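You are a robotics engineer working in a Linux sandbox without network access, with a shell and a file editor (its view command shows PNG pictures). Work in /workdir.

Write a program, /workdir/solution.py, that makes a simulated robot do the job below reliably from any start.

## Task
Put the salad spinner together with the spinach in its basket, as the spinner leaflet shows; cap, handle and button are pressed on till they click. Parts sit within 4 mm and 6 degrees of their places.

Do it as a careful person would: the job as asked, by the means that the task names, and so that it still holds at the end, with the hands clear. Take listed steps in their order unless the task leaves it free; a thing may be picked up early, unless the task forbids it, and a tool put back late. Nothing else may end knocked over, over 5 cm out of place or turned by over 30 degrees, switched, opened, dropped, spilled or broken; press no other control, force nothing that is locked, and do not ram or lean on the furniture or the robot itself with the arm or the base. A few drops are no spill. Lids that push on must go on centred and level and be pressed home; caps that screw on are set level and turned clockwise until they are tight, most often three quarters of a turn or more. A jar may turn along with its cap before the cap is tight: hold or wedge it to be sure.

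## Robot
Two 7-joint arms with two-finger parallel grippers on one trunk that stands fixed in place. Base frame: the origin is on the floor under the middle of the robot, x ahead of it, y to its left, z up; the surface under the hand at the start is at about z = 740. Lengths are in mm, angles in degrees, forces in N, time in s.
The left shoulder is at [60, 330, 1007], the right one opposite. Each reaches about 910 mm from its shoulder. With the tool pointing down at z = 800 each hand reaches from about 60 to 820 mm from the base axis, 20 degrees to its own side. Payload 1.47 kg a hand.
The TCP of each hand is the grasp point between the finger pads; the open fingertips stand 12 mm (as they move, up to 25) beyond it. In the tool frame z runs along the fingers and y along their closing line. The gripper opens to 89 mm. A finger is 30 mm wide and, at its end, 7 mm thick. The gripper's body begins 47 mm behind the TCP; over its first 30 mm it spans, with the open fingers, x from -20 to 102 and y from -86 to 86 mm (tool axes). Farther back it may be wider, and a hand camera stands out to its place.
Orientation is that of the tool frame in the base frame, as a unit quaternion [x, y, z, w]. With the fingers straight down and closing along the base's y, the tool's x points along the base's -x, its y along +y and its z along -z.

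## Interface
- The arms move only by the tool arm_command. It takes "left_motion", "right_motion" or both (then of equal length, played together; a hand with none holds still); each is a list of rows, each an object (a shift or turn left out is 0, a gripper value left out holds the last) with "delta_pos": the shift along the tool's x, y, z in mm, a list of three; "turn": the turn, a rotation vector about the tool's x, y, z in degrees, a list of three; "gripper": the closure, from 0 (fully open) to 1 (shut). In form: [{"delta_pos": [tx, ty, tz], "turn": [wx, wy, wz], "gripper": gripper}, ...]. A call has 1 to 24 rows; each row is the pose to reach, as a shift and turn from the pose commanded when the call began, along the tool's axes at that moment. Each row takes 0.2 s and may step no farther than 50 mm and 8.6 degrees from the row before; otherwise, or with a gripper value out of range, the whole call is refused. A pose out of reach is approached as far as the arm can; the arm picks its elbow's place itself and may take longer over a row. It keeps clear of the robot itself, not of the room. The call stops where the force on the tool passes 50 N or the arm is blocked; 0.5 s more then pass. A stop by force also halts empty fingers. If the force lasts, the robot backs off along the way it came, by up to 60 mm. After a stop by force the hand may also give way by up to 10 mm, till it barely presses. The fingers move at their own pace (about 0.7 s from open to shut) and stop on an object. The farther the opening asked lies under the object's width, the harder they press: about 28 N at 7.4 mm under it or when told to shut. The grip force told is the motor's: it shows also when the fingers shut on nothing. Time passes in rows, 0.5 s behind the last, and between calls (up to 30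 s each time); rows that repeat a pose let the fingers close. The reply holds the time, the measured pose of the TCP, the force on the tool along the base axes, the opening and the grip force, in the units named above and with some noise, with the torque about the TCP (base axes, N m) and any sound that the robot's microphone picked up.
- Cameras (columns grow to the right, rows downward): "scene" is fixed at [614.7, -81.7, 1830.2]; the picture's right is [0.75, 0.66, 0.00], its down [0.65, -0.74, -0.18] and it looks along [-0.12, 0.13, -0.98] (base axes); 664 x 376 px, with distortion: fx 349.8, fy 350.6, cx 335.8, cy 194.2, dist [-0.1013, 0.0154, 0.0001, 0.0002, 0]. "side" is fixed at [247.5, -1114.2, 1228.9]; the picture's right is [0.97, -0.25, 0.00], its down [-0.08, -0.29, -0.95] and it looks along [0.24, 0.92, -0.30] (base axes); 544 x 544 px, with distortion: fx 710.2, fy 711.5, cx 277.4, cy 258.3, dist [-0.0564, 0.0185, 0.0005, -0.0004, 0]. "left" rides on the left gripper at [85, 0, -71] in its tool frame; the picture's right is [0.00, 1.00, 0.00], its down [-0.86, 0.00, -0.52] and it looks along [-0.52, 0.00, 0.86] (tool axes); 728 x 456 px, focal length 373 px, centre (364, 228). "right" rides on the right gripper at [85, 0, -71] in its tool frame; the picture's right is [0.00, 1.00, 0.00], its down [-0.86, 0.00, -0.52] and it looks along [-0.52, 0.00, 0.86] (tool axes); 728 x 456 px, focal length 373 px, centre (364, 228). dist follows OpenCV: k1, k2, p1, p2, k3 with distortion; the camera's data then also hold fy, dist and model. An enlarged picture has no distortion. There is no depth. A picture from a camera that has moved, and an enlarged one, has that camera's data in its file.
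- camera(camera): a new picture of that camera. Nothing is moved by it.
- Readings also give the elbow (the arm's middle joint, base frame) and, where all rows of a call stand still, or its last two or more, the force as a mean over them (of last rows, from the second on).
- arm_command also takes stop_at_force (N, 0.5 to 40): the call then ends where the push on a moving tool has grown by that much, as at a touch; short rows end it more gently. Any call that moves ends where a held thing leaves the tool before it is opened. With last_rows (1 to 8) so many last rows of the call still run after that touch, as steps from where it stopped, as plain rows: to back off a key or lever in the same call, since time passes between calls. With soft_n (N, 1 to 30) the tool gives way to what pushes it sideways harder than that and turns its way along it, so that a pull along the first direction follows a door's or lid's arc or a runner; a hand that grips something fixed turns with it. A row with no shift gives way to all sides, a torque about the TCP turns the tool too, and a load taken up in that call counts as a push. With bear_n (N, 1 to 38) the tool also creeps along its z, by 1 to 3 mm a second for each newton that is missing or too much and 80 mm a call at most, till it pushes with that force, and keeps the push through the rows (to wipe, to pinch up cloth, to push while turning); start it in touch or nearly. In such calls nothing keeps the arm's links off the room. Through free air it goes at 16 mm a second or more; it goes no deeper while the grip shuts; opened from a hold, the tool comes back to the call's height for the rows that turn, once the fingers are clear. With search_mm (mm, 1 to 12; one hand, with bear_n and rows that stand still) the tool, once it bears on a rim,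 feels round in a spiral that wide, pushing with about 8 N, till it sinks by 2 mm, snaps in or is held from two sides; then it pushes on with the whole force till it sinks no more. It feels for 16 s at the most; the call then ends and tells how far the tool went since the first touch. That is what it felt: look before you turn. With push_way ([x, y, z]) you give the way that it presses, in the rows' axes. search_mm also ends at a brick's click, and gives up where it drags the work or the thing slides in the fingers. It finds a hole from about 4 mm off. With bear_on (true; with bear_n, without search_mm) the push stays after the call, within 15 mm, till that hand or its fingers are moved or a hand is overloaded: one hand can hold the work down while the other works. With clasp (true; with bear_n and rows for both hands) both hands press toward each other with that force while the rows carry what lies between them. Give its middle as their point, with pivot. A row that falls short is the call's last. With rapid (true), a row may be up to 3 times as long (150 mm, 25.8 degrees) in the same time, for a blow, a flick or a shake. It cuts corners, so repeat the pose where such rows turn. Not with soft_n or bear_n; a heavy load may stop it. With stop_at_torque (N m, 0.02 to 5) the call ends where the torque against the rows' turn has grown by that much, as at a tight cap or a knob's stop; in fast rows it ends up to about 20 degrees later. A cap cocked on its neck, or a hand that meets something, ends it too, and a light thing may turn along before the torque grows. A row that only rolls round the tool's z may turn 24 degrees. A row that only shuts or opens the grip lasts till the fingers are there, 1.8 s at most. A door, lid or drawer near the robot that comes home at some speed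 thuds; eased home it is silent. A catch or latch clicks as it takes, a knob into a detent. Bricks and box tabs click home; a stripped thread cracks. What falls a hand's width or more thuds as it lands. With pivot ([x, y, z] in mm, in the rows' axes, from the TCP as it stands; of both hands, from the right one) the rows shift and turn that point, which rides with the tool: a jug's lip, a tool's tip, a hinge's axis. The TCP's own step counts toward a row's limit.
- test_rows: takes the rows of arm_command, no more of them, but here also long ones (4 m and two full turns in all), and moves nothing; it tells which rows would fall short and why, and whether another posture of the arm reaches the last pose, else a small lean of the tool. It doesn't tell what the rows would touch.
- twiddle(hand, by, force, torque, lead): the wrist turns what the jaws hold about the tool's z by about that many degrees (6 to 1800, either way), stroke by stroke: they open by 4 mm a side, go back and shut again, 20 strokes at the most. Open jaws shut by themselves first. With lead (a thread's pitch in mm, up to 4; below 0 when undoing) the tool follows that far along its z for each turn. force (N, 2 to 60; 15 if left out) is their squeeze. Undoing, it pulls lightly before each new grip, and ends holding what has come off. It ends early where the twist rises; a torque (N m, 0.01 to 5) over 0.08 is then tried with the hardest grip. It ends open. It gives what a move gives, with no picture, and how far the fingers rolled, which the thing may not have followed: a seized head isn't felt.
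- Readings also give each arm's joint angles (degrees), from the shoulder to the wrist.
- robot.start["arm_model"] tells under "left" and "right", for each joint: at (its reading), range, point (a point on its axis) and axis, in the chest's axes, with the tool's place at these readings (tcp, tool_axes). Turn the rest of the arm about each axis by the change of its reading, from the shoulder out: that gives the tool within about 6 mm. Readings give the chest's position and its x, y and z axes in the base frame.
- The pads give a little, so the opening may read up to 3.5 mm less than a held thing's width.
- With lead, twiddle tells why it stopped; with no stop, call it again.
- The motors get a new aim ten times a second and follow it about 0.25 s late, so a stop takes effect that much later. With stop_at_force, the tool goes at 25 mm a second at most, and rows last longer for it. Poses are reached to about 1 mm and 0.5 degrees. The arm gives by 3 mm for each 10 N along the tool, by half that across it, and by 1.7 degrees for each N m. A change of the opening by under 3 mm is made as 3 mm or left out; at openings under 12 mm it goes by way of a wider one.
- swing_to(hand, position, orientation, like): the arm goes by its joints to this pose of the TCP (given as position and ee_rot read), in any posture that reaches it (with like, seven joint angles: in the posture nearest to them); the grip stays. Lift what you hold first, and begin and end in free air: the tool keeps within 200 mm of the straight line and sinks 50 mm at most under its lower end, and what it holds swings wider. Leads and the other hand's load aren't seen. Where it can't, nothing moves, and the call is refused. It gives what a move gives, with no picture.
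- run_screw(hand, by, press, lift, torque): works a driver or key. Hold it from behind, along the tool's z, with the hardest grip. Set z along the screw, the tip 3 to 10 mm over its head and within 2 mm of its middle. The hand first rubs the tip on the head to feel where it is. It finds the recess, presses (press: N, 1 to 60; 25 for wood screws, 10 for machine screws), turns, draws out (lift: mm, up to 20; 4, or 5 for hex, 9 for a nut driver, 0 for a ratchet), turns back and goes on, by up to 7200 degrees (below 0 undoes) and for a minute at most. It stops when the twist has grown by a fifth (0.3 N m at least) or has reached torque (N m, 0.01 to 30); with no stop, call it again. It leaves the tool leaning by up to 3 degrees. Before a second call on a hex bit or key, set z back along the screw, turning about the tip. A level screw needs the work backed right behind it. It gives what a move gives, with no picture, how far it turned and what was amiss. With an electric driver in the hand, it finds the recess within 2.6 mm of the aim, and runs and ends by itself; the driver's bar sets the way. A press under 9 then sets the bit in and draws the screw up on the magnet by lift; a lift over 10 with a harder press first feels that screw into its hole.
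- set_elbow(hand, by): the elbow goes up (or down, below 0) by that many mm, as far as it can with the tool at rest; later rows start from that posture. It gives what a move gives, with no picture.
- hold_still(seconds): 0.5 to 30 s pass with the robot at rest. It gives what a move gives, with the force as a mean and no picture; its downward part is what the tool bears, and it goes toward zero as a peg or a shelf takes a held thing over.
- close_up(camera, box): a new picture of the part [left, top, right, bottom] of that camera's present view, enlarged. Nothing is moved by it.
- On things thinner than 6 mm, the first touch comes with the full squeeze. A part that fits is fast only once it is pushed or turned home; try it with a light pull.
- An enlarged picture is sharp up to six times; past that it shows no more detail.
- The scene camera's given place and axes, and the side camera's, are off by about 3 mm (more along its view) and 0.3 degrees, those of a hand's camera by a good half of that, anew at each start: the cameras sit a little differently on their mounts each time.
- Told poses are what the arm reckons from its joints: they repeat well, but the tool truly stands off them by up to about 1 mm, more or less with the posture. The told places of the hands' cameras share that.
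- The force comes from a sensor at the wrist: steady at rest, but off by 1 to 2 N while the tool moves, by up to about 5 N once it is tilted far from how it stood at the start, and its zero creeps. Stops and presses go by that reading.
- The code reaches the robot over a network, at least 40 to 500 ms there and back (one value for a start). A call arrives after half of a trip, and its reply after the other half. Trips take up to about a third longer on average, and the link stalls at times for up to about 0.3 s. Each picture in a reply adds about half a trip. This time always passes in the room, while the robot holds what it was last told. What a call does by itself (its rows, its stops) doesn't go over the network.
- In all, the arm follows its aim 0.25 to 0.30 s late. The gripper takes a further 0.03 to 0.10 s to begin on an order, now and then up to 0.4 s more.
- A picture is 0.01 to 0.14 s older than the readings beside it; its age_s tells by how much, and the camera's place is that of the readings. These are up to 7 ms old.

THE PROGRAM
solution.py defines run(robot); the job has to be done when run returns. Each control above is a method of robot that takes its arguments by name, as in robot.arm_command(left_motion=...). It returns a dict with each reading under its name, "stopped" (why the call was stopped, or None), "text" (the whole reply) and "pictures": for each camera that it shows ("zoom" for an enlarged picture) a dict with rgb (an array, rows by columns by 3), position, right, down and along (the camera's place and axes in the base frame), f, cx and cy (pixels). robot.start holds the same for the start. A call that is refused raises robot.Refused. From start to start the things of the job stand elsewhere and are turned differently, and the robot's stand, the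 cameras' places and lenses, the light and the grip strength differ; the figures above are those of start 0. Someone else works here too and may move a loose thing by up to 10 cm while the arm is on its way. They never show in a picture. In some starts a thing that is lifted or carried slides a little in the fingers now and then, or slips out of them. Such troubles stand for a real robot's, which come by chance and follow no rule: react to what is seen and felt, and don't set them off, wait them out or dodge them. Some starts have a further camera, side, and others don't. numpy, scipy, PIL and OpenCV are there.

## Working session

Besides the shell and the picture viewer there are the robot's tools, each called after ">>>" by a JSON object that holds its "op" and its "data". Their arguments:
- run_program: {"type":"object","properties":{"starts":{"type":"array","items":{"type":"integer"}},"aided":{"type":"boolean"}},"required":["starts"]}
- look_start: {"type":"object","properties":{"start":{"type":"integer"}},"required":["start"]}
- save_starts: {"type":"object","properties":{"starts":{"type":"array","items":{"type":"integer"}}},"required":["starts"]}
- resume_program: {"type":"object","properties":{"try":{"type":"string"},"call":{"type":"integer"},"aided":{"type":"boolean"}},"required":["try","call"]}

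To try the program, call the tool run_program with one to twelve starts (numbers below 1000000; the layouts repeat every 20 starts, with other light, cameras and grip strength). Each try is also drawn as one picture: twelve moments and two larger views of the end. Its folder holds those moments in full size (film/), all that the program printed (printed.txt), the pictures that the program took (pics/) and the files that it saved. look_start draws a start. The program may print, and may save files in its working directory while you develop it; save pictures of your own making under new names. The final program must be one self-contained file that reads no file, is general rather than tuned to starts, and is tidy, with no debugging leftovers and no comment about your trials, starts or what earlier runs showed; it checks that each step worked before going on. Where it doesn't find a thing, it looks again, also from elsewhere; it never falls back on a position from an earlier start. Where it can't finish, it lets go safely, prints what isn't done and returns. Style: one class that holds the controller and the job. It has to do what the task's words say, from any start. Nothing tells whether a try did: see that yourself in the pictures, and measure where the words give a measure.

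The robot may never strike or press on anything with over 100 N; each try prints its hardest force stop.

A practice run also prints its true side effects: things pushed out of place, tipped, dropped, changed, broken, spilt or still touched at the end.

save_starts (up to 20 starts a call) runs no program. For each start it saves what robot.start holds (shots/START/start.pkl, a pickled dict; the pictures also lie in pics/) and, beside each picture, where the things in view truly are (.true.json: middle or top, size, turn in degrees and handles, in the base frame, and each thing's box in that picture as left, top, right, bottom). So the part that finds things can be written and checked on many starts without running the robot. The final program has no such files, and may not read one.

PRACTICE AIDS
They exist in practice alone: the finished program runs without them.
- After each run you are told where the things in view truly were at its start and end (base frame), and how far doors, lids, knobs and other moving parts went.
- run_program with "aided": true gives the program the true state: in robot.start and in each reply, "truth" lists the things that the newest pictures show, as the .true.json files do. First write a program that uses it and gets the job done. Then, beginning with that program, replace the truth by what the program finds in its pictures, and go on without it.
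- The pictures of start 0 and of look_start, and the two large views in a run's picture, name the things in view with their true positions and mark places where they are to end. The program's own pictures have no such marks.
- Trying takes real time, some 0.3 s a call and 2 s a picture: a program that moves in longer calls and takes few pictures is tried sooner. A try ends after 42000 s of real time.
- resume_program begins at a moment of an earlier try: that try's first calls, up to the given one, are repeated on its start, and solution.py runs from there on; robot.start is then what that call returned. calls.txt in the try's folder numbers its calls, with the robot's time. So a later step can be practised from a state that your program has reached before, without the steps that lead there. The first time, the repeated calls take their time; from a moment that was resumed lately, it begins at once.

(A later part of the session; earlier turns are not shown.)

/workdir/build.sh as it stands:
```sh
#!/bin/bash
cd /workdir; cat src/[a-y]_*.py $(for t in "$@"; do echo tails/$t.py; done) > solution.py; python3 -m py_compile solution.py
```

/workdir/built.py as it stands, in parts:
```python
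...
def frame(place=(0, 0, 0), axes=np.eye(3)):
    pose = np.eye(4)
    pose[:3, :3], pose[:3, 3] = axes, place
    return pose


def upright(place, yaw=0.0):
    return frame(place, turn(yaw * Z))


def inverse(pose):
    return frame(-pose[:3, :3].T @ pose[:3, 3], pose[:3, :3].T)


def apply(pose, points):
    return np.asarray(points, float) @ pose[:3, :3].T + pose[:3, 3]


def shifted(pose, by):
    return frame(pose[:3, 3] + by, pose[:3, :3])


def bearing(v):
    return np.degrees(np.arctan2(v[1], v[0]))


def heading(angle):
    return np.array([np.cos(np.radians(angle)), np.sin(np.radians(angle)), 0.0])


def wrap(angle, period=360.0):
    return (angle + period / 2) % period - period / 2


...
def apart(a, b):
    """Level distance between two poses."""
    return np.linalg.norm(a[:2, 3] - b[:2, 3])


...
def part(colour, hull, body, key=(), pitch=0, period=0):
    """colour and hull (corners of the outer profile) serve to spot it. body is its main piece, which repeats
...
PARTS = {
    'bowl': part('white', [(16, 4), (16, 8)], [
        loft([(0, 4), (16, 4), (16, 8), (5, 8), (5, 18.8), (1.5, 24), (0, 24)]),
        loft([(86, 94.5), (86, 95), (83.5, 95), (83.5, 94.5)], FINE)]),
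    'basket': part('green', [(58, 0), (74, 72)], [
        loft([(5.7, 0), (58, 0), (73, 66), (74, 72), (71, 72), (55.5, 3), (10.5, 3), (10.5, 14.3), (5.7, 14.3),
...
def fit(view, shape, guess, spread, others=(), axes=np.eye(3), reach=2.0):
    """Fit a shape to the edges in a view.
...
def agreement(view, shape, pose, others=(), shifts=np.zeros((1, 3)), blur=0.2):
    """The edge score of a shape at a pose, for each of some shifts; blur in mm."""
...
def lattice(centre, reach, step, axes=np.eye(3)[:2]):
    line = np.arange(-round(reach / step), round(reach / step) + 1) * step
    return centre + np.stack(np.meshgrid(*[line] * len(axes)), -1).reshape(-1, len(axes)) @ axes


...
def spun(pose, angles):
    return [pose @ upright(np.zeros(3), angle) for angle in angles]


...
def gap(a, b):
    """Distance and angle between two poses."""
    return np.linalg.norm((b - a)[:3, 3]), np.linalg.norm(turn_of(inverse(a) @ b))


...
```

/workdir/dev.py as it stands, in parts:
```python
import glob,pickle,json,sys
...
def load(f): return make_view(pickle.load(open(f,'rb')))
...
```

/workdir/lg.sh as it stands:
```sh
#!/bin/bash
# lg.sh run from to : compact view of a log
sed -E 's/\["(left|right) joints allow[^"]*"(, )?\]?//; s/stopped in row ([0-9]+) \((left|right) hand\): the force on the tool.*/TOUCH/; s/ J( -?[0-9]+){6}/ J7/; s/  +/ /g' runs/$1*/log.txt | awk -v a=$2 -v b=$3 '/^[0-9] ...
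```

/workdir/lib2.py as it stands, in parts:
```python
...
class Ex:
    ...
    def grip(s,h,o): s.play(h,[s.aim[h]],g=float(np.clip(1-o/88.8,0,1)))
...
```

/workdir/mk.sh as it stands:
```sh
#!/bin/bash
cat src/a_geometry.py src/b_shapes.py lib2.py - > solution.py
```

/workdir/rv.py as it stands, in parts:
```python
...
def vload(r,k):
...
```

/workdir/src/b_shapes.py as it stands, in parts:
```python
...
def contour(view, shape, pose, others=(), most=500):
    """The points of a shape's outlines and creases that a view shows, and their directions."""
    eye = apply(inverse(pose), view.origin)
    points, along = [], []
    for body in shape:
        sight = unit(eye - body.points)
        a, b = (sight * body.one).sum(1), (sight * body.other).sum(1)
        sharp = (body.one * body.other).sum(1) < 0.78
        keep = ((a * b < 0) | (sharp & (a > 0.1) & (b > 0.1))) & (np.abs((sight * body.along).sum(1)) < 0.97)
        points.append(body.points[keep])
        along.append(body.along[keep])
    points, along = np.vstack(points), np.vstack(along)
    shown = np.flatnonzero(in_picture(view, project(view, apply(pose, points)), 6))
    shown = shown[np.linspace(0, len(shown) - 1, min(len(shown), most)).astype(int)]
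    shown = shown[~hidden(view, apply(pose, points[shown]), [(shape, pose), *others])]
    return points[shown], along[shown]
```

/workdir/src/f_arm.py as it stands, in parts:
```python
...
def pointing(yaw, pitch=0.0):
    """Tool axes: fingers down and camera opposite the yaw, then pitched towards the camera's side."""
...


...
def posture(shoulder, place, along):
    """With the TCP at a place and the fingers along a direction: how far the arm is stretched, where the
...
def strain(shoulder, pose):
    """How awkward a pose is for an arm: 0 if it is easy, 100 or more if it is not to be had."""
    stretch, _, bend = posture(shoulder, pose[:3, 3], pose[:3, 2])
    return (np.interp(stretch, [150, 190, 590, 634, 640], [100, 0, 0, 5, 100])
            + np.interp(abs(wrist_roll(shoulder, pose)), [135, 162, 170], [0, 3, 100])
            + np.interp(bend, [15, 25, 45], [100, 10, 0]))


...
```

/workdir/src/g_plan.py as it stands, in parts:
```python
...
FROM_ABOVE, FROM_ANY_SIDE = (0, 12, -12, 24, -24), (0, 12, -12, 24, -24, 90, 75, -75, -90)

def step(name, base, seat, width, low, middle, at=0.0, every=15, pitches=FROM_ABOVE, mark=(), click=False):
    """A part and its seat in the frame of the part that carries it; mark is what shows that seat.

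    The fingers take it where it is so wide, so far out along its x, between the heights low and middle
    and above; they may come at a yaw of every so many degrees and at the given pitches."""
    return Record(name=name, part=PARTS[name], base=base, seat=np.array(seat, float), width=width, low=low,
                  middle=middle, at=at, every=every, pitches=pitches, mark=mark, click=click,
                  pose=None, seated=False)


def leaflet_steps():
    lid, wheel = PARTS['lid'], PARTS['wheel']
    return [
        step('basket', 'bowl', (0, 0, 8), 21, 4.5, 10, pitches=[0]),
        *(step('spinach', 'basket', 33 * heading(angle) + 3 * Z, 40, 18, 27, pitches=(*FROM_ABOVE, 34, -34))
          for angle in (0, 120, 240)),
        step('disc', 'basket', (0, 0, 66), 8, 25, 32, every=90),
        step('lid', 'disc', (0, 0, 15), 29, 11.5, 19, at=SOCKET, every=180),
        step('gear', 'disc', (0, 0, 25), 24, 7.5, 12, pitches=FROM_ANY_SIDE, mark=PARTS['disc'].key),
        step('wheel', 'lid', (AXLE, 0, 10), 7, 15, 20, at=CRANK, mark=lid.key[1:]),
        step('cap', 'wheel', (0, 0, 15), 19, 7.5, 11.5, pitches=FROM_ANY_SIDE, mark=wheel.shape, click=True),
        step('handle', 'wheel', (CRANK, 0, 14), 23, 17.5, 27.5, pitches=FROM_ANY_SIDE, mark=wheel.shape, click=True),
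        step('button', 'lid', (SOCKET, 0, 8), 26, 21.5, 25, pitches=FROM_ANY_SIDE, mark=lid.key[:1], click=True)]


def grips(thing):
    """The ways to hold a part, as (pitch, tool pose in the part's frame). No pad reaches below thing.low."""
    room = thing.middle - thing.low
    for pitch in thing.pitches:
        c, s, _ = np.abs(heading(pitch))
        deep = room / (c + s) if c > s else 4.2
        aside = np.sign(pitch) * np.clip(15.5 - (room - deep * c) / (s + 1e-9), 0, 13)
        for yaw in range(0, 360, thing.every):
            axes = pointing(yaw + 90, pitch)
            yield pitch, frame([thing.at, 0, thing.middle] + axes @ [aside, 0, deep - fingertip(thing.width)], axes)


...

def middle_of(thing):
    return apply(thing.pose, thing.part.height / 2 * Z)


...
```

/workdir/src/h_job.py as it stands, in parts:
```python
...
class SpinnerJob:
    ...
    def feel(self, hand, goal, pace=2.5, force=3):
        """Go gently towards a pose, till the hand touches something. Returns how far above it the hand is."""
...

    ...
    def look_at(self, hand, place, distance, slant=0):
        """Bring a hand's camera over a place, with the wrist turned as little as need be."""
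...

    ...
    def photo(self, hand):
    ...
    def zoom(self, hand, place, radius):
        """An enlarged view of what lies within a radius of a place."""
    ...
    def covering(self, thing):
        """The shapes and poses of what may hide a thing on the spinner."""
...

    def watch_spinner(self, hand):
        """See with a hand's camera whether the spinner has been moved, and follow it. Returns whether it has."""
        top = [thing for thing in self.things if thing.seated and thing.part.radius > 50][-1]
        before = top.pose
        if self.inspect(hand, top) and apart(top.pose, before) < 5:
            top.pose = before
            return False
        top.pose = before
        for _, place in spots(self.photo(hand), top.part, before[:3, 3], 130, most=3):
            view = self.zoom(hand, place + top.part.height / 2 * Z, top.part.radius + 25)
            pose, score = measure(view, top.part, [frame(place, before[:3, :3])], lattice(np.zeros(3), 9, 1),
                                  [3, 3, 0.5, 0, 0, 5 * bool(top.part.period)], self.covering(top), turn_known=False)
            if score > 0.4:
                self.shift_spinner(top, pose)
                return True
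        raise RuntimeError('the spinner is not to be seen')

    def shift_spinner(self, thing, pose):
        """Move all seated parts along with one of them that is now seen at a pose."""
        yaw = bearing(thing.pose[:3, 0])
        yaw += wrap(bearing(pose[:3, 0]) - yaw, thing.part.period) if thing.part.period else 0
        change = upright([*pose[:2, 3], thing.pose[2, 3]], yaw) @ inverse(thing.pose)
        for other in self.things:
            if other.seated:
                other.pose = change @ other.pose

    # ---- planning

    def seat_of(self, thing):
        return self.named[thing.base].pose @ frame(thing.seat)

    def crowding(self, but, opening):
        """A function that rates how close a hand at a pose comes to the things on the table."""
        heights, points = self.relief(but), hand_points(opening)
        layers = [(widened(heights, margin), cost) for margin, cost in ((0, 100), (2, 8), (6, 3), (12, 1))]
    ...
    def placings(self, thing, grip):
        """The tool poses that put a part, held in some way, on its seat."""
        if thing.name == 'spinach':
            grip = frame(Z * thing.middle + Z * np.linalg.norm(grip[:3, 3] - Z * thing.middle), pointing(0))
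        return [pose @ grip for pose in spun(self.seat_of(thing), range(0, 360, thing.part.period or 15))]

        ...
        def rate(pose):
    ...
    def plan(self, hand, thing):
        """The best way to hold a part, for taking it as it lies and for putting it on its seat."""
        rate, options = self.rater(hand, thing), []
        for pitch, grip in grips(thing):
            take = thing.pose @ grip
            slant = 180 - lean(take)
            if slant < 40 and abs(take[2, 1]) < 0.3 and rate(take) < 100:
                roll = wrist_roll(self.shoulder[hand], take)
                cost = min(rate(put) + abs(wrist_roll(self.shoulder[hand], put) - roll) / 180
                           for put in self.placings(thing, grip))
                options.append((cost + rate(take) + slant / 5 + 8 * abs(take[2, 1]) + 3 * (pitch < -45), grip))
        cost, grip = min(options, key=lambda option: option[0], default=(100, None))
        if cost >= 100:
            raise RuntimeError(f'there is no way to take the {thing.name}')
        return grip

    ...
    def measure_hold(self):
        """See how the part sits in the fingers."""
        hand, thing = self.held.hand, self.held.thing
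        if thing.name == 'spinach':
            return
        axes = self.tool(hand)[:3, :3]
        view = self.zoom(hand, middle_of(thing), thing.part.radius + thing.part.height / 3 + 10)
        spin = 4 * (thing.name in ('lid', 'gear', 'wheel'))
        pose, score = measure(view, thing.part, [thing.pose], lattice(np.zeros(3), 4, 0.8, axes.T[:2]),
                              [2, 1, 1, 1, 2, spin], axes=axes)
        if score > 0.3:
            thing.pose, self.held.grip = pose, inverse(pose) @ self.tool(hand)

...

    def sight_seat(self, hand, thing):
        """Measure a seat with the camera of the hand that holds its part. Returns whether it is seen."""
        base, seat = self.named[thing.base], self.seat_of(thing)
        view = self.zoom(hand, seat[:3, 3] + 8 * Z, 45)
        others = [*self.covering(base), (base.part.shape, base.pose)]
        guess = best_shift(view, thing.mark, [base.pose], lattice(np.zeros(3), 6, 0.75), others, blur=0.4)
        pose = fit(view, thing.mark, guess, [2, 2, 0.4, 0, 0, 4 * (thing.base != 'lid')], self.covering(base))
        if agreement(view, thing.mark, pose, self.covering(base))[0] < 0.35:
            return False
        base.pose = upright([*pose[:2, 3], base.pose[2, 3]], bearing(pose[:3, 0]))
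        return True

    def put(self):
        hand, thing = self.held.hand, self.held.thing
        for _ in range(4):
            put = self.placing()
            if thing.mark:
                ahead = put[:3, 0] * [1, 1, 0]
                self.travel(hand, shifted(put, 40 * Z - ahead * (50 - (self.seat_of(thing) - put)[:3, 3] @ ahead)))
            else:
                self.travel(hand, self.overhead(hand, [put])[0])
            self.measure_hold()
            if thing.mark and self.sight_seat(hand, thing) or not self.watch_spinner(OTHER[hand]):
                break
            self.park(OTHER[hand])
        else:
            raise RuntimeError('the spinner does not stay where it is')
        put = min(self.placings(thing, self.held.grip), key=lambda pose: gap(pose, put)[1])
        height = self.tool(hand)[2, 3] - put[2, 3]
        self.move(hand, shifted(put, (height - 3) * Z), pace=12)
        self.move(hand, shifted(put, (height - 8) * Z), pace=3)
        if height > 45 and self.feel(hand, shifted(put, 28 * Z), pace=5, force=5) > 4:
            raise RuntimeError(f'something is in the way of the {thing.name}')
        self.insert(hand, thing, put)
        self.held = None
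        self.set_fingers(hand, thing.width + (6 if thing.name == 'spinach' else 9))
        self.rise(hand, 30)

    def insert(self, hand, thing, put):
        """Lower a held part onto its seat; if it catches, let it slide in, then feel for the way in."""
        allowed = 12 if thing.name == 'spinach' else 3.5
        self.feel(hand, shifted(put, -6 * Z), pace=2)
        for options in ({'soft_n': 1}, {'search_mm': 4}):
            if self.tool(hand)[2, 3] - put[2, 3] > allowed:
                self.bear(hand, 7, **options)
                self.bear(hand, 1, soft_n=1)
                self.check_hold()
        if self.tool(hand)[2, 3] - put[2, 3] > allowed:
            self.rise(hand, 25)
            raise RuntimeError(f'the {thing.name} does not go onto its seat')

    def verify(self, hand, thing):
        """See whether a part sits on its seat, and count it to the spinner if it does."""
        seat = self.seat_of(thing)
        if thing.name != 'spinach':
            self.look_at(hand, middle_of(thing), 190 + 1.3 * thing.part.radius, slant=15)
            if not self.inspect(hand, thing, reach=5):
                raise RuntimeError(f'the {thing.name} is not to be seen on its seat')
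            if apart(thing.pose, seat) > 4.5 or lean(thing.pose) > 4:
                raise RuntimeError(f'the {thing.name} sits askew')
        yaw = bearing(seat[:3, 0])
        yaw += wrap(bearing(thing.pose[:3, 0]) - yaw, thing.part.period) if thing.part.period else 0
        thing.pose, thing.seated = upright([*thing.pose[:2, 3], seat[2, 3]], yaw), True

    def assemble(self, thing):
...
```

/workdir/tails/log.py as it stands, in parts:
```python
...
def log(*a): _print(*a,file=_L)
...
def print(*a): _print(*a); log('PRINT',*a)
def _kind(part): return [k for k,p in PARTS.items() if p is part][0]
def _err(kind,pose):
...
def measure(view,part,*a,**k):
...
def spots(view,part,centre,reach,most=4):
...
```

```bash
cd /workdir && python3 - <<'E'
def sub(p,*pairs):
    s=open(p).read()
    for a,b in zip(pairs[::2],pairs[1::2]):
        assert s.count(a)==1,(p,a,s.count(a)); s=s.replace(a,b)
    open(p,'w').write(s)
open('ed.py','w').write('''def sub(p,*pairs):
    p='/workdir/'+p; s=open(p).read()
    for a,b in zip(pairs[::2],pairs[1::2]):
        assert s.count(a)==1,(p,a,s.count(a)); s=s.replace(a,b)
    open(p,'w').write(s)
''')
sub('src/b_shapes.py','(sharp & (a > 0.1) & (b > 0.1))','(sharp & (a > 0) & (b > 0))')
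sub('src/f_arm.py','np.interp(bend, [15, 25, 45], [100, 10, 0])','np.interp(bend, [6, 12, 22], [100, 10, 0])')
E
python3 t10.py 1 2>&1 | tail -12; cat > t15.py <<'E'
from rv import *
sh=np.array([60,330,1007.])
for p,pitch,yaw,j6 in (([442,229,789],12,180,46),([630,322,773],0,0,42),([471,91,785],0,0,35),([584,95,882],0,0,57),([300,330,775],0,0,None)):
    a=pointing(yaw,pitch); print(p,j6,np.round(posture(sh,np.array(p,float),a[:,2])[::2]))
for k in (58,59,60,62,64):
    v=vload('017',k); p=PARTS['gear']; pose=v.fit[1]
    print(k,[round(float(agreement(v,p.key,q,[(p.body,pose)],blur=0.4)[0]),2) for q in spun(pose,(0,30,60))])
E
python3 t15.py; grep -n "handle" -B3 -A3 runs/014_start10/printed.txt | grep " J " | cut -c1-120 | head -12
```

```text
none runs/015_start105 spinach
runs/015_start109 spinach [-4.69 -0.95  0.    0.    0.72  0.72  4.78  0.  ]
    bowl 11 mean [ 0.62 -0.1  -0.25  0.    0.66  0.99  1.81  0.11] sd [0.87 0.96 0.87 0.  ] min [0.62 0.9 ]
  basket 12 mean [ 0.22 -0.04 -0.61  0.    0.7   0.85  2.74  0.15] sd [0.83 0.99 1.11 0.  ] min [0.64 0.72]
 spinach 35 mean [0.28 0.09 0.23 0.   0.88 0.88 1.91 0.01] sd [1.45 1.63 0.93 0.  ] min [0.72 0.72]
    disc 12 mean [ 0.16  0.07 -1.13 -0.81  0.8   0.99  2.18  0.24] sd [0.82 1.14 0.95 1.51] min [0.76 0.93]
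     lid 12 mean [ 0.57  0.6  -1.21  0.26  0.82  0.95  3.41  0.56] sd [0.89 1.16 1.08 0.44] min [0.8  0.72]
    gear 12 mean [ 0.43  0.1  -2.29 -0.09  0.71  0.83  0.96  0.19] sd [0.59 0.97 0.64 0.37] min [0.61 0.51]
   wheel 12 mean [-0.12  1.19 -3.18 -0.07  0.65  0.96  1.1   0.31] sd [1.08 0.82 0.76 0.21] min [0.54 0.73]
     cap 12 mean [ 0.56  0.03 -3.03  0.    0.9   0.79  1.49  0.1 ] sd [0.87 0.98 1.14 0.  ] min [0.86 0.49]
  handle 12 mean [ 0.13  0.46 -0.78 -0.08  0.81  0.56  6.46  0.28] sd [0.73 0.88 0.45 0.42] min [0.69 0.48]
  button 11 mean [ 0.34  0.06 -3.35  0.    0.89  1.    1.35  0.09] sd [0.95 0.89 1.   0.  ] min [0.82 0.98]
[442, 229, 789] 46 [271.  12.]
[630, 322, 773] 42 [494.  42.]
[471, 91, 785] 35 [400.  34.]
[584, 95, 882] 57 [513.  56.]
[300, 330, 775] None [165.  24.]
58 [0.02, -0.01, 0.87]
59 [0.03, 0.07, 0.79]
60 [0.1, 0.13, 0.75]
62 [0.06, 0.1, 0.73]
64 [0.05, 0.11, 0.7]
159-r [ 485.1 -235.7  908.8] -> [484.6, -234.6, 908.9] F [0.3, 0.3, -0.2] o 31.0 0.0 J 48 -3 -35 130 -2 52 83 
160-r [ 429. -359.  900.] -> [428.2, -357.4, 899.3] F [0.4, 0.1, -0.1] o 31.0 0.0 J -6 -14 2 144 1 50 175 
161-r [ 429. -359.  822.] -> [428.5, -357.4, 821.7] F [0.5, 0.4, -0.4] o 31.0 0.1 J -6 -4 2 149 0 35 176 
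163-r [ 429.5 -360.6  822.3] -> [429.1, -359.3, 821.9] F [0.3, 0.3, -0.2] o 31.0 0.1 J -6 -4 2 149 0 35 175 
164-r [ 429.5 -360.6  792.3] -> [429.1, -359.5, 791.9] F [0.1, 0.1, -0.1] o 31.0 0.0 J -6 1 2 149 0 29 175 
165-r [ 429.5 -360.6  772.3] -> [429.4, -359.6, 771.8] F [0.4, 0.0, -0.1] o 31.0 0.1 J -6 5 2 150 0 25 176 
166-r [ 429.5 -360.6  772.3] -> [429.4, -359.6, 771.9] F [0.3, 0.0, 0.1] o 22.3 27.9 J -6 5 2 150 0 25 176 
167-r [ 429.5 -360.6  802.3] -> [429.0, -359.5, 802.0] F [0.3, 0.0, -0.3] o 22.3 28.3 J -6 -1 2 149 0 31 175 
169-r [ 429.5 -360.6  950. ] -> [428.2, -359.7, 950.4] F [0.2, -0.1, -0.5] o 22.3 27.5 J -7 -18 2 138 1 60 175 
170-r [ 511.7 -228.3  965.3] -> [511.2, -227.0, 966.0] F [0.0, 0.0, -0.2] o 22.3 27.8 J 12 -1 1 118 0 63 34 
171-r [ 569.3 -135.6  976. ] -> [569.0, -134.6, 977.1] F [0.1, 0.0, -0.5] o 22.3 27.8 J 12 14 10 98 -3 68 -67 
172-r [ 568.7 -131.9  941.3] -> [568.8, -131.0, 942.3] F [-2.5, -1.3, -1.1] o 22.3 28.1 J -16 28 12 113 79 84 -140 
```

```bash
cd /workdir && python3 -c "
import pickle; d=pickle.load(open('shots/0/start.pkl','rb')); print(d['arm_model']['left']['range'])" && python3 - <<'E'
from ed import sub
sub('src/g_plan.py',
'''pitches=FROM_ABOVE, mark=(), click=False):''','''pitches=FROM_ABOVE, mark=None, click=False):''',
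'''    lid, wheel = PARTS['lid'], PARTS['wheel']
''','''    shaft, wheel = part('white', [], PARTS['disc'].key, pitch=90, period=90), PARTS['wheel']
    socket, axle = (part('green', [], [piece]) for piece in PARTS['lid'].key)
''',
'''33 * heading(angle) + 3 * Z, 40, 18, 27,''','''31.5 * heading(angle) + 8 * Z, 40, 7.5, 20,''',
'''mark=PARTS['disc'].key)''','''mark=shaft)''','mark=lid.key[1:]','mark=axle','mark=lid.key[:1]','mark=socket',
'''19, 7.5, 11.5, pitches=FROM_ANY_SIDE, mark=wheel.shape''','''19, 7.5, 11.5, pitches=FROM_ANY_SIDE, mark=wheel''',
'''27.5, pitches=FROM_ANY_SIDE, mark=wheel.shape''','''27.5, pitches=FROM_ANY_SIDE, mark=wheel''',
'''deep = room / (c + s) if c > s else 4.2''','''deep = min(room / (c + s), 7.5 if c > s else 4.2)''',
'''def middle_of(thing):''','''def level(pose, height, yaw, period):
    """A pose set upright at a height, with that of its like turns which is nearest to a yaw."""
    return upright([*pose[:2, 3], height], yaw + (wrap(bearing(pose[:3, 0]) - yaw, period) if period else 0))


def middle_of(thing):''')
s=open('src/h_job.py').read()
a=s.index('    def watch_spinner('); b=s.index('    # ---- planning')
s=s[:a]+'''    def watch_spinner(self, hand):
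        """See with a hand's camera whether the spinner has been moved, and follow it. Returns whether it has."""
        top = [thing for thing in self.things if thing.seated and thing.part.radius > 50][-1]
        pose = self.spinner_at(hand, top, top.pose[:3, 3])
        if pose is None:
            places = (place for _, place in spots(self.photo(hand), top.part, top.pose[:3, 3], 130, most=3))
            poses = (self.spinner_at(hand, top, place) for place in places)
            pose = next((pose for pose in poses if pose is not None), None)
        if pose is None:
            raise RuntimeError('the spinner is not to be seen')
        if apart(pose, top.pose) < 4.5 and gap(pose, top.pose)[1] < 5:
            return False
        change = pose @ inverse(top.pose)
        for thing in self.things:
            if thing.seated:
                thing.pose = change @ thing.pose
        return True

    def spinner_at(self, hand, top, place):
        """The pose of the spinner's topmost big part if it is near a place, else None."""
        view = self.zoom(hand, place + top.part.height / 2 * Z, top.part.radius + 30)
        pose, score = measure(view, top.part, [frame(place, top.pose[:3, :3])], lattice(np.zeros(3), 9, 1),
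                              [3, 3, 0.5, 0, 0, 5 * bool(top.part.period)], self.covering(top), turn_known=False)
        return level(pose, place[2], bearing(top.pose[:3, 0]), top.part.period) if score > 0.35 else None

'''+s[b:]
a=s.index('    def sight_seat('); b=s.index('    def put(self):')
s=s[:a]+'''    def sight_seat(self, hand, thing):
        """Measure a seat with the camera of the hand that holds its part. Returns whether it is seen."""
        base, mark = self.named[thing.base], thing.mark
        view = self.zoom(hand, apply(base.pose, mark.cloud.mean(0)), 48)
        pose, score = measure(view, mark, [base.pose], lattice(np.zeros(3), 6, 0.75),
                              [2, 2, 0.4, 0, 0, 5 * bool(mark.period)], self.covering(base), turn_known=False)
        if score > 0.35:
            base.pose = level(pose, base.pose[2, 3], bearing(base.pose[:3, 0]), mark.period)
        return score > 0.35

'''+s[b:]
open('src/h_job.py','w').write(s)
sub('src/h_job.py',
'''grip = frame(Z * thing.middle + Z * np.linalg.norm(grip[:3, 3] - Z * thing.middle), pointing(0))''',
'''grip = frame(Z * (thing.middle + apply(inverse(grip), thing.middle * Z)[2]), pointing(0))''',
'rate(take) + slant / 5 +','rate(take) + slant / 3 +',
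'''[2, 1, 1, 1, 2, spin], axes=axes)''','''[2, 1, 1, 1, 2, spin], axes=axes, turn_known=thing.name != 'gear')''',
'''        allowed = 12 if thing.name == 'spinach' else 3.5
        self.feel(hand, shifted(put, -6 * Z), pace=2)
''','''        allowed, beyond = (12, 0) if thing.name == 'spinach' else (3.5, 6)
        self.feel(hand, shifted(put, -beyond * Z), pace=2)
''',
'''        yaw = bearing(seat[:3, 0])
        yaw += wrap(bearing(thing.pose[:3, 0]) - yaw, thing.part.period) if thing.part.period else 0
        thing.pose, thing.seated = upright([*thing.pose[:2, 3], seat[2, 3]], yaw), True
''','''        else:
            self.look_at(hand, seat[:3, 3], 300)
            self.zoom(hand, self.named['basket'].pose[:3, 3] + 30 * Z, 90)
            thing.pose = seat
        thing.pose, thing.seated = level(thing.pose, seat[2, 3], bearing(seat[:3, 0]), thing.part.period), True
''')
sub('tails/log.py','''def _kind(part): return [k for k,p in PARTS.items() if p is part][0]''','''def _kind(part): return [k for k,p in PARTS.items() if p is part or any(part.shape[0] is b for b in p.shape)][0]''')
E
./build.sh log
```

```text
[[-175.0, 175.0], [-116.0, 118.0], [-175.0, 175.0], [-3.0, 181.0], [-175.0, 175.0], [-95.0, 178.0], [-175.0, 175.0]]
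```

>>> {"op": "run_program", "data": {"starts": [0,3], "aided": true}}

```text
start 0: the program ran to its end; ended at 267 s after 177 calls; force stops 0; side effects: none; picture: runs/018_start0/film.png
truly, at the start (base frame, mm): spinner bowl middle [584.0, 96.0, 788.0], turned -92.0 degrees; spinner basket middle [614.0, 298.0, 780.0], turned -90.0 degrees; bunch of fresh spinach middle [659.0, 424.0, 764.0], turned 21.0 degrees; bunch of fresh spinach middle [588.0, 425.0, 764.0], turned -30.0 degrees; bunch of fresh spinach middle [449.0, 229.0, 764.0], turned -46.0 degrees; drive disc middle [480.0, 402.0, 765.0], turned -90.0 degrees; spinner lid middle [601.0, -148.0, 760.0], turned -90.0 degrees; small gear middle [545.0, -300.0, 752.0], turned 61.0 degrees; crank wheel middle [459.0, -154.0, 757.0], turned -159.0 degrees; axle cap middle [655.0, -282.0, 751.0], turned 177.0 degrees; crank handle middle [411.0, -278.0, 755.0], turned -115.0 degrees; brake button middle [459.0, -322.0, 759.0], turned 1.0 degrees; grey tray middle [548.0, -190.0, 745.0], turned -90.0 degrees; grey tray middle [548.0, 350.0, 745.0], turned -90.0 degrees
truly, at the end (base frame, mm): spinner bowl middle [585.0, 96.0, 788.0], turned -92.0 degrees; spinner basket middle [585.0, 95.0, 784.0], turned -89.0 degrees; bunch of fresh spinach middle [560.0, 110.0, 771.0], turned -12.0 degrees; bunch of fresh spinach middle [611.0, 110.0, 771.0], turned -59.0 degrees; bunch of fresh spinach middle [584.0, 60.0, 771.0], turned -61.0 degrees; drive disc middle [586.0, 94.0, 835.0], turned -90.0 degrees; spinner lid middle [601.0, -148.0, 760.0], turned -90.0 degrees; small gear middle [545.0, -300.0, 752.0], turned 61.0 degrees; crank wheel middle [459.0, -154.0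, 757.0], turned -159.0 degrees; axle cap middle [655.0, -282.0, 751.0], turned 177.0 degrees; crank handle middle [411.0, -278.0, 755.0], turned -115.0 degrees; brake button middle [459.0, -322.0, 759.0], turned 1.0 degrees; grey tray middle [548.0, -190.0, 745.0], turned -90.0 degrees; grey tray middle [548.0, 350.0, 745.0], turned -90.0 degrees; spinner leaflet middle [843.0, 119.0, 873.0], turned -84.0 degrees
Trying again: the spinner is not to be seen.
Trying again: the spinner is not to be seen.
Trying again: the spinner is not to be seen.
Trying again: the spinner is not to be seen.
Trying again: the spinner is not to be seen.
Stopped because the spinner is not to be seen. Not in place: disc, lid, gear, wheel, cap, handle, button

start 3: the program ran to its end; ended at 880 s after 531 calls; force stops 0; side effects: none; picture: runs/018_start3/film.png
truly, at the start (base frame, mm): spinner bowl middle [620.0, 25.0, 788.0], turned -95.0 degrees; spinner basket middle [651.0, 256.0, 780.0], turned -85.0 degrees; bunch of fresh spinach middle [681.0, 406.0, 764.0], turned -85.0 degrees; bunch of fresh spinach middle [615.0, 381.0, 764.0], turned -25.0 degrees; bunch of fresh spinach middle [528.0, 210.0, 764.0], turned 118.0 degrees; drive disc middle [509.0, 349.0, 765.0], turned -85.0 degrees; spinner lid middle [651.0, -198.0, 760.0], turned -90.0 degrees; small gear middle [587.0, -338.0, 752.0], turned -128.0 degrees; crank wheel middle [491.0, -133.0, 757.0], turned -120.0 degrees; axle cap middle [633.0, -340.0, 751.0], turned -90.0 degrees; crank handle middle [532.0, -249.0, 755.0], turned -153.0 degrees; brake button middle [681.0, -348.0, 759.0], turned 99.0 degrees; grey tray middle [598.0, -240.0, 745.0], turned -90.0 degrees; grey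 tray middle [581.0, 303.0, 745.0], turned -85.0 degrees
truly, at the end (base frame, mm): spinner bowl middle [621.0, 24.0, 788.0], turned -96.0 degrees; spinner basket middle [621.0, 23.0, 784.0], turned -87.0 degrees; bunch of fresh spinach middle [592.0, 35.0, 771.0], turned -115.0 degrees; bunch of fresh spinach middle [657.0, 18.0, 771.0], turned -35.0 degrees; bunch of fresh spinach middle [617.0, -15.0, 771.0], turned 105.0 degrees; drive disc middle [621.0, 25.0, 835.0], turned -92.0 degrees; spinner lid middle [621.0, 26.0, 846.0], turned -97.0 degrees; small gear middle [621.0, 25.0, 847.0], turned -92.0 degrees; crank wheel middle [616.0, -17.0, 853.0], turned -94.0 degrees; axle cap middle [633.0, -340.0, 751.0], turned -90.0 degrees; crank handle middle [534.0, -253.0, 755.0], turned -84.0 degrees; brake button middle [681.0, -348.0, 759.0], turned 99.0 degrees; grey tray middle [598.0, -240.0, 745.0], turned -90.0 degrees; grey tray middle [581.0, 303.0, 745.0], turned -85.0 degrees; spinner leaflet middle [878.0, 135.0, 873.0], turned -86.0 degrees
Trying again: the wheel sits askew.
Trying again: the wheel is not to be seen.
Trying again: the wheel is not to be seen.
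Trying again: the wheel is not to be seen.
Trying again: the wheel is not to be seen.
Stopped because the wheel is not to be seen. Not in place: wheel, cap, handle, button
```

```bash
cd /workdir; ./lg.sh 018_start0 0 999 200 | grep -v "SPOTS review\|SPOTS search\|SPOTS identify\|identify search" | grep -A14 "measure_hold put disc" | head -24; echo; ./lg.sh 018_start3 0 999 200 | grep -v "SPOTS review\|SPOTS search\|SPOTS identify\|identify search\|look_at" | sed -n '/DONE disc/,/askew/p' | grep -v "take/travel\|put/travel\|rise"
```

```text
 MEASURE measure_hold put disc #43 score 0.81 err [-1.5 0.6 -0.2] yaw -0.1 lean 0.4/0 true [587.0, 95.0, 876.0]
 MEASURE spinner_at watch_spinner basket #44 score 0.34 err [-1.5 -0.3 -0.5] yaw 0.0 lean 0.1/0 true [585.0, 95.0, 784.0]
 SPOTS watch_spinner basket #45 130 0.13@714,39 0.11@664,205 0.11@569,151 
 MEASURE spinner_at <genexpr> basket #46 score 0.07 err [135.5 -46.4 -0.3] yaw 0.0 lean 0.1/0 true [585.0, 95.0, 784.0]
 MEASURE spinner_at <genexpr> basket #47 score 0.04 err [ 78.4 116.7 -0.3] yaw 0.0 lean 0.1/0 true [585.0, 95.0, 784.0]
 MEASURE spinner_at <genexpr> basket #48 score 0.31 err [-11.3 60.7 -0.4] yaw 0.0 lean 0.1/0 true [585.0, 95.0, 784.0]
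PRINT Trying again: the spinner is not to be seen.
141 241s l put/travel 1 [583.4 93.2 900.9] yaw 180 lean 0 F [ 0.1 0.2 -0.6] o 7.9 28.1 J7 48 
 MEASURE measure_hold put disc #49 score 0.80 err [-1.6 0.4 0.5] yaw -0.1 lean 0.4/0 true [585.0, 93.0, 873.0]
 MEASURE spinner_at watch_spinner basket #50 score 0.34 err [-1.4 -0.4 -0.5] yaw 0.0 lean 0.1/0 true [585.0, 95.0, 784.0]
 SPOTS watch_spinner basket #51 130 0.20@716,-37 0.11@664,205 0.09@663,77 
 MEASURE spinner_at <genexpr> basket #52 score 0.01 err [ 138.7 -129. -0.4] yaw 0.0 lean 0.1/0 true [585.0, 95.0, 784.0]
 MEASURE spinner_at <genexpr> basket #53 score 0.04 err [ 77.4 117.2 -0.3] yaw 0.0 lean 0.1/0 true [585.0, 95.0, 784.0]
 MEASURE spinner_at <genexpr> basket #54 score 0.03 err [ 81.5 -12.8 -0.4] yaw 0.0 lean 0.1/0 true [585.0, 95.0, 784.0]
PRINT Trying again: the spinner is not to be seen.
148 245s l put/travel 1 [584.4 93.9 902.6] yaw 180 lean 1 F [ 0.1 0. -0.4] o 7.9 28.5 J7 48 
 MEASURE measure_hold put disc #55 score 0.79 err [-1.3 0.1 -0.3] yaw -0.1 lean 0.4/1 true [586.0, 94.0, 875.0]
 MEASURE spinner_at watch_spinner basket #56 score 0.35 err [-1.5 -0.4 -0.5] yaw 0.0 lean 0.1/0 true [585.0, 95.0, 784.0]
 SPOTS watch_spinner basket #57 130 0.13@714,39 0.11@664,205 0.10@569,151 
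 MEASURE spinner_at <genexpr> basket #58 score 0.05 err [135.5 -46.7 -0.3] yaw 0.0 lean 0.1/0 true [585.0, 95.0, 784.0]
 MEASURE spinner_at <genexpr> basket #59 score 0.03 err [ 77.5 120.1 -0.4] yaw 0.0 lean 0.1/0 true [585.0, 95.0, 784.0]
 MEASURE spinner_at <genexpr> basket #60 score 0.16 err [-8.2 54.5 -0.4] yaw 0.0 lean 0.1/0 true [585.0, 95.0, 784.0]
PRINT Trying again: the spinner is not to be seen.
155 250s l put/travel 1 [584.3 93.8 902.1] yaw -180 lean 1 F [ 0.1 -0.1 -0.2] o 7.9 27.6 J7 49 

DONE disc err [0.4 1. 0.6] yaw -1.0 lean 0.0/0 true [618.0, 23.0, 835.0]
151 295s l hand_for/park/travel 14 [ 612.2 279.2 1037.5] yaw -90 lean 24 F [-0.2 0. -0.1] o 88.7 0.1 J7 79 
 MEASURE inspect gauge_base disc #49 score 0.78 err [ 0.5 -0.2 -1.4] yaw -1.1 lean 0.3/0 true [618.0, 23.0, 835.0]
 MEASURE inspect take lid #52 score 0.66 err [-0. -0.1 -3. ] yaw 0.2 lean 0.1/0 true [651.0, -198.0, 760.0]
161 314s r take 2 [ 650.9 -148.4 809.6] yaw -180 lean 0 F [-0.2 -0.1 0.2] o 38.1 0.0 J7 10 
162 318s r take/feel 14 [ 650.9 -147.9 778.2] yaw -180 lean 0 F [-0.1 0.1 2.1] o 38.1 0.2 J7 10 
163 319s r take/set_fingers 1 [ 651.5 -148.2 778.9] yaw -180 lean 0 F [ 0.3 -0.6 4.2] o 27.9 27.9 J7 10 
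 MEASURE measure_hold put lid #53 score 0.69 err [-0.9 -0.7 -3.5] yaw 0.8 lean 0.5/0 true [619.0, 23.0, 893.0]
 MEASURE spinner_at watch_spinner disc #54 score 0.70 err [ 0.8 -4.7 -1. ] yaw -1.5 lean 0.3/0 true [618.0, 23.0, 835.0]
 MEASURE measure_hold put lid #55 score 0.70 err [-1.1 -0.5 -3.9] yaw 0.4 lean 0.5/1 true [620.0, 19.0, 893.0]
 MEASURE spinner_at watch_spinner disc #56 score 0.67 err [ 0.8 -3.8 -1.4] yaw -1.7 lean 0.0/0 true [618.0, 23.0, 835.0]
172 332s r put 1 [621.3 69.3 909.1] yaw 179 lean 1 F [ 0.2 -0.1 -0.9] o 27.9 27.7 J7 33 
173 333s r put 3 [621.8 67.8 902.1] yaw 179 lean 0 F [ 0.5 0.2 -0.7] o 27.9 28.0 J7 33 
174 335s r put/feel 2 [620.6 68.9 893.3] yaw 179 lean 1 F [ 0.2 0. -1.3] o 27.9 28.2 J7 33 
175 339s r put/insert/feel 17 [621.3 67.5 870.2] yaw 179 lean 1 F [ 0.4 0.1 -0.1] o 27.9 28.2 J7 33 ['TOUCH']
176 341s r put/insert/bear 8 [621. 68.9 865.9] yaw 179 lean 2 F [1.1 1.4 4.3] o 27.9 28.1 J7 34 bear_n=7 
177 344s r put/insert/bear 8 [621.3 68.6 867.9] yaw 179 lean 1 F [-0.3 -0.2 1.6] o 27.9 27.7 J7 34 bear_n=1 
178 345s r put/set_fingers 1 [622.2 68.2 867.3] yaw 179 lean 1 F [ 0.1 0.1 -0.1] o 38.4 0.0 J7 34 
 MEASURE inspect verify lid #57 score 0.77 err [ 0.4 -0.3 -2.2] yaw -0.7 lean 1.2/3 true [620.0, 18.0, 849.0]
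DONE lid err [ 0.3 -0.6 -5.4] yaw -0.7 lean 0.0/3 true [620.0, 18.0, 849.0]
 MEASURE inspect take gear #60 score 0.61 err [-1. -0.7 -3.2] yaw -0.8 lean 0.1/0 true [587.0, -338.0, 752.0]
190 368s r take 2 [ 586.9 -337.8 792.8] yaw 156 lean 0 F [0.2 0. 0.5] o 32.9 0.1 J7 13 
191 371s r take/feel 8 [ 585.6 -339.5 773. ] yaw 156 lean 0 F [0.4 0.2 0.2] o 32.9 0.1 J7 12 
192 372s r take/set_fingers 1 [ 585.5 -339.3 773.2] yaw 156 lean 0 F [0.3 0.3 0.1] o 23.9 28.1 J7 12 
 MEASURE measure_hold put gear #61 score 0.67 err [-0.4 -0.2 -4.2] yaw -0.0 lean 1.1/1 true [571.0, 6.0, 891.0]
 MEASURE sight_seat run disc #62 score 0.51 err [-0.5 -1.2 -2.4] yaw 1.5 lean 0.0/1 true [620.0, 21.0, 836.0]
 SEAT gear #62 True err [-0.5 -1.2 -2.4] yaw 1.5 lean 0.0/1 true [620.0, 21.0, 836.0]
198 383s r put 5 [620.5 20.4 909.8] yaw -165 lean 1 F [0. 0.1 0.5] o 23.9 27.9 J7 14 
199 384s r put 2 [618.8 19.7 904.3] yaw -165 lean 1 F [0.4 0.3 0.3] o 23.9 28.0 J7 15 
200 389s r put/insert/feel 20 [619.9 19.9 872.6] yaw -165 lean 1 F [-0.2 0.1 0.5] o 23.9 27.3 J7 14 ['TOUCH']
201 390s r put/set_fingers 1 [619.9 19.9 872.6] yaw -165 lean 1 F [ 0. 0.2 -0.1] o 32.9 0.1 J7 14 
 MEASURE inspect verify gear #63 score 0.69 err [ 0.4 0.6 -3.9] yaw 0.1 lean 0.2/3 true [620.0, 20.0, 851.0]
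DONE gear err [ 0.4 0.6 -5.9] yaw 0.1 lean 0.0/3 true [620.0, 20.0, 851.0]
 MEASURE inspect take wheel #66 score 0.60 err [-1.9 -0.5 -3.6] yaw -0.0 lean 0.1/0 true [491.0, -133.0, 757.0]
213 412s r take 2 [ 478.8 -151.4 803.2] yaw 150 lean 0 F [0.2 0. 0.1] o 16.1 0.1 J7 53 
214 415s r take/feel 10 [ 478.9 -151.3 782. ] yaw 150 lean 0 F [0.1 0.1 0.8] o 15.5 0.0 J7 53 ['TOUCH']
215 416s r take/set_fingers 1 [ 478.9 -151.3 782. ] yaw 150 lean 0 F [0.2 0.2 0.2] o 6.8 27.6 J7 53 
 MEASURE measure_hold put wheel #67 score 0.61 err [-1.1 -0.4 -4.5] yaw -0.2 lean 0.2/0 true [570.0, -22.0, 896.0]
 MEASURE sight_seat run lid #68 score 0.61 err [-1.6 -0.6 -6.4] yaw -0.7 lean 0.0/3 true [620.0, 18.0, 850.0]
 SEAT wheel #68 True err [-1.6 -0.6 -6.4] yaw -0.7 lean 0.0/3 true [620.0, 18.0, 850.0]
221 425s r put 4 [615.8 -45.4 916.8] yaw 177 lean 0 F [0.1 0.3 0. ] o 6.8 27.6 J7 31 
222 427s r put 2 [615.3 -44.1 912.5] yaw 178 lean 0 F [-0.2 -0.1 0. ] o 6.8 27.9 J7 31 
223 431s r put/insert/feel 20 [615.5 -44.5 884.2] yaw 178 lean 0 F [ 0.9 -0.6 0.4] o 6.8 27.2 J7 31 ['TOUCH']
224 433s r put/insert/bear 8 [615.2 -44.7 883.2] yaw 178 lean 0 F [-0.4 -0.9 6.7] o 6.8 28.2 J7 31 bear_n=7 
225 436s r put/insert/bear 8 [614.5 -45.2 883.4] yaw 178 lean 0 F [1. 0.5 1. ] o 6.8 27.5 J7 31 bear_n=1 
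226 442s r put/insert/bear 8 [612.9 -41.4 876.9] yaw 178 lean 1 F [-0.1 0.5 0.6] o 6.8 27.9 J7 31 bear_n=7 search_mm=4 ['the right tool went since the first touch: [-2.0, 4.0, -6.2]', 'stopped in row 
227 444s r put/insert/bear 8 [613. -41.3 876.9] yaw 178 lean 0 F [0.3 0. 0.4] o 6.8 27.1 J7 31 bear_n=1 
228 446s r put/set_fingers 1 [613.1 -41.7 877.2] yaw 178 lean 0 F [ 0.1 -1.1 1.1] o 15.5 0.1 J7 31 
 MEASURE inspect verify wheel #69 score 0.73 err [-0.1 -0.5 -4.1] yaw -0.5 lean 0.5/0 true [616.0, -17.0, 853.0]
PRINT Trying again: the wheel sits askew.
```

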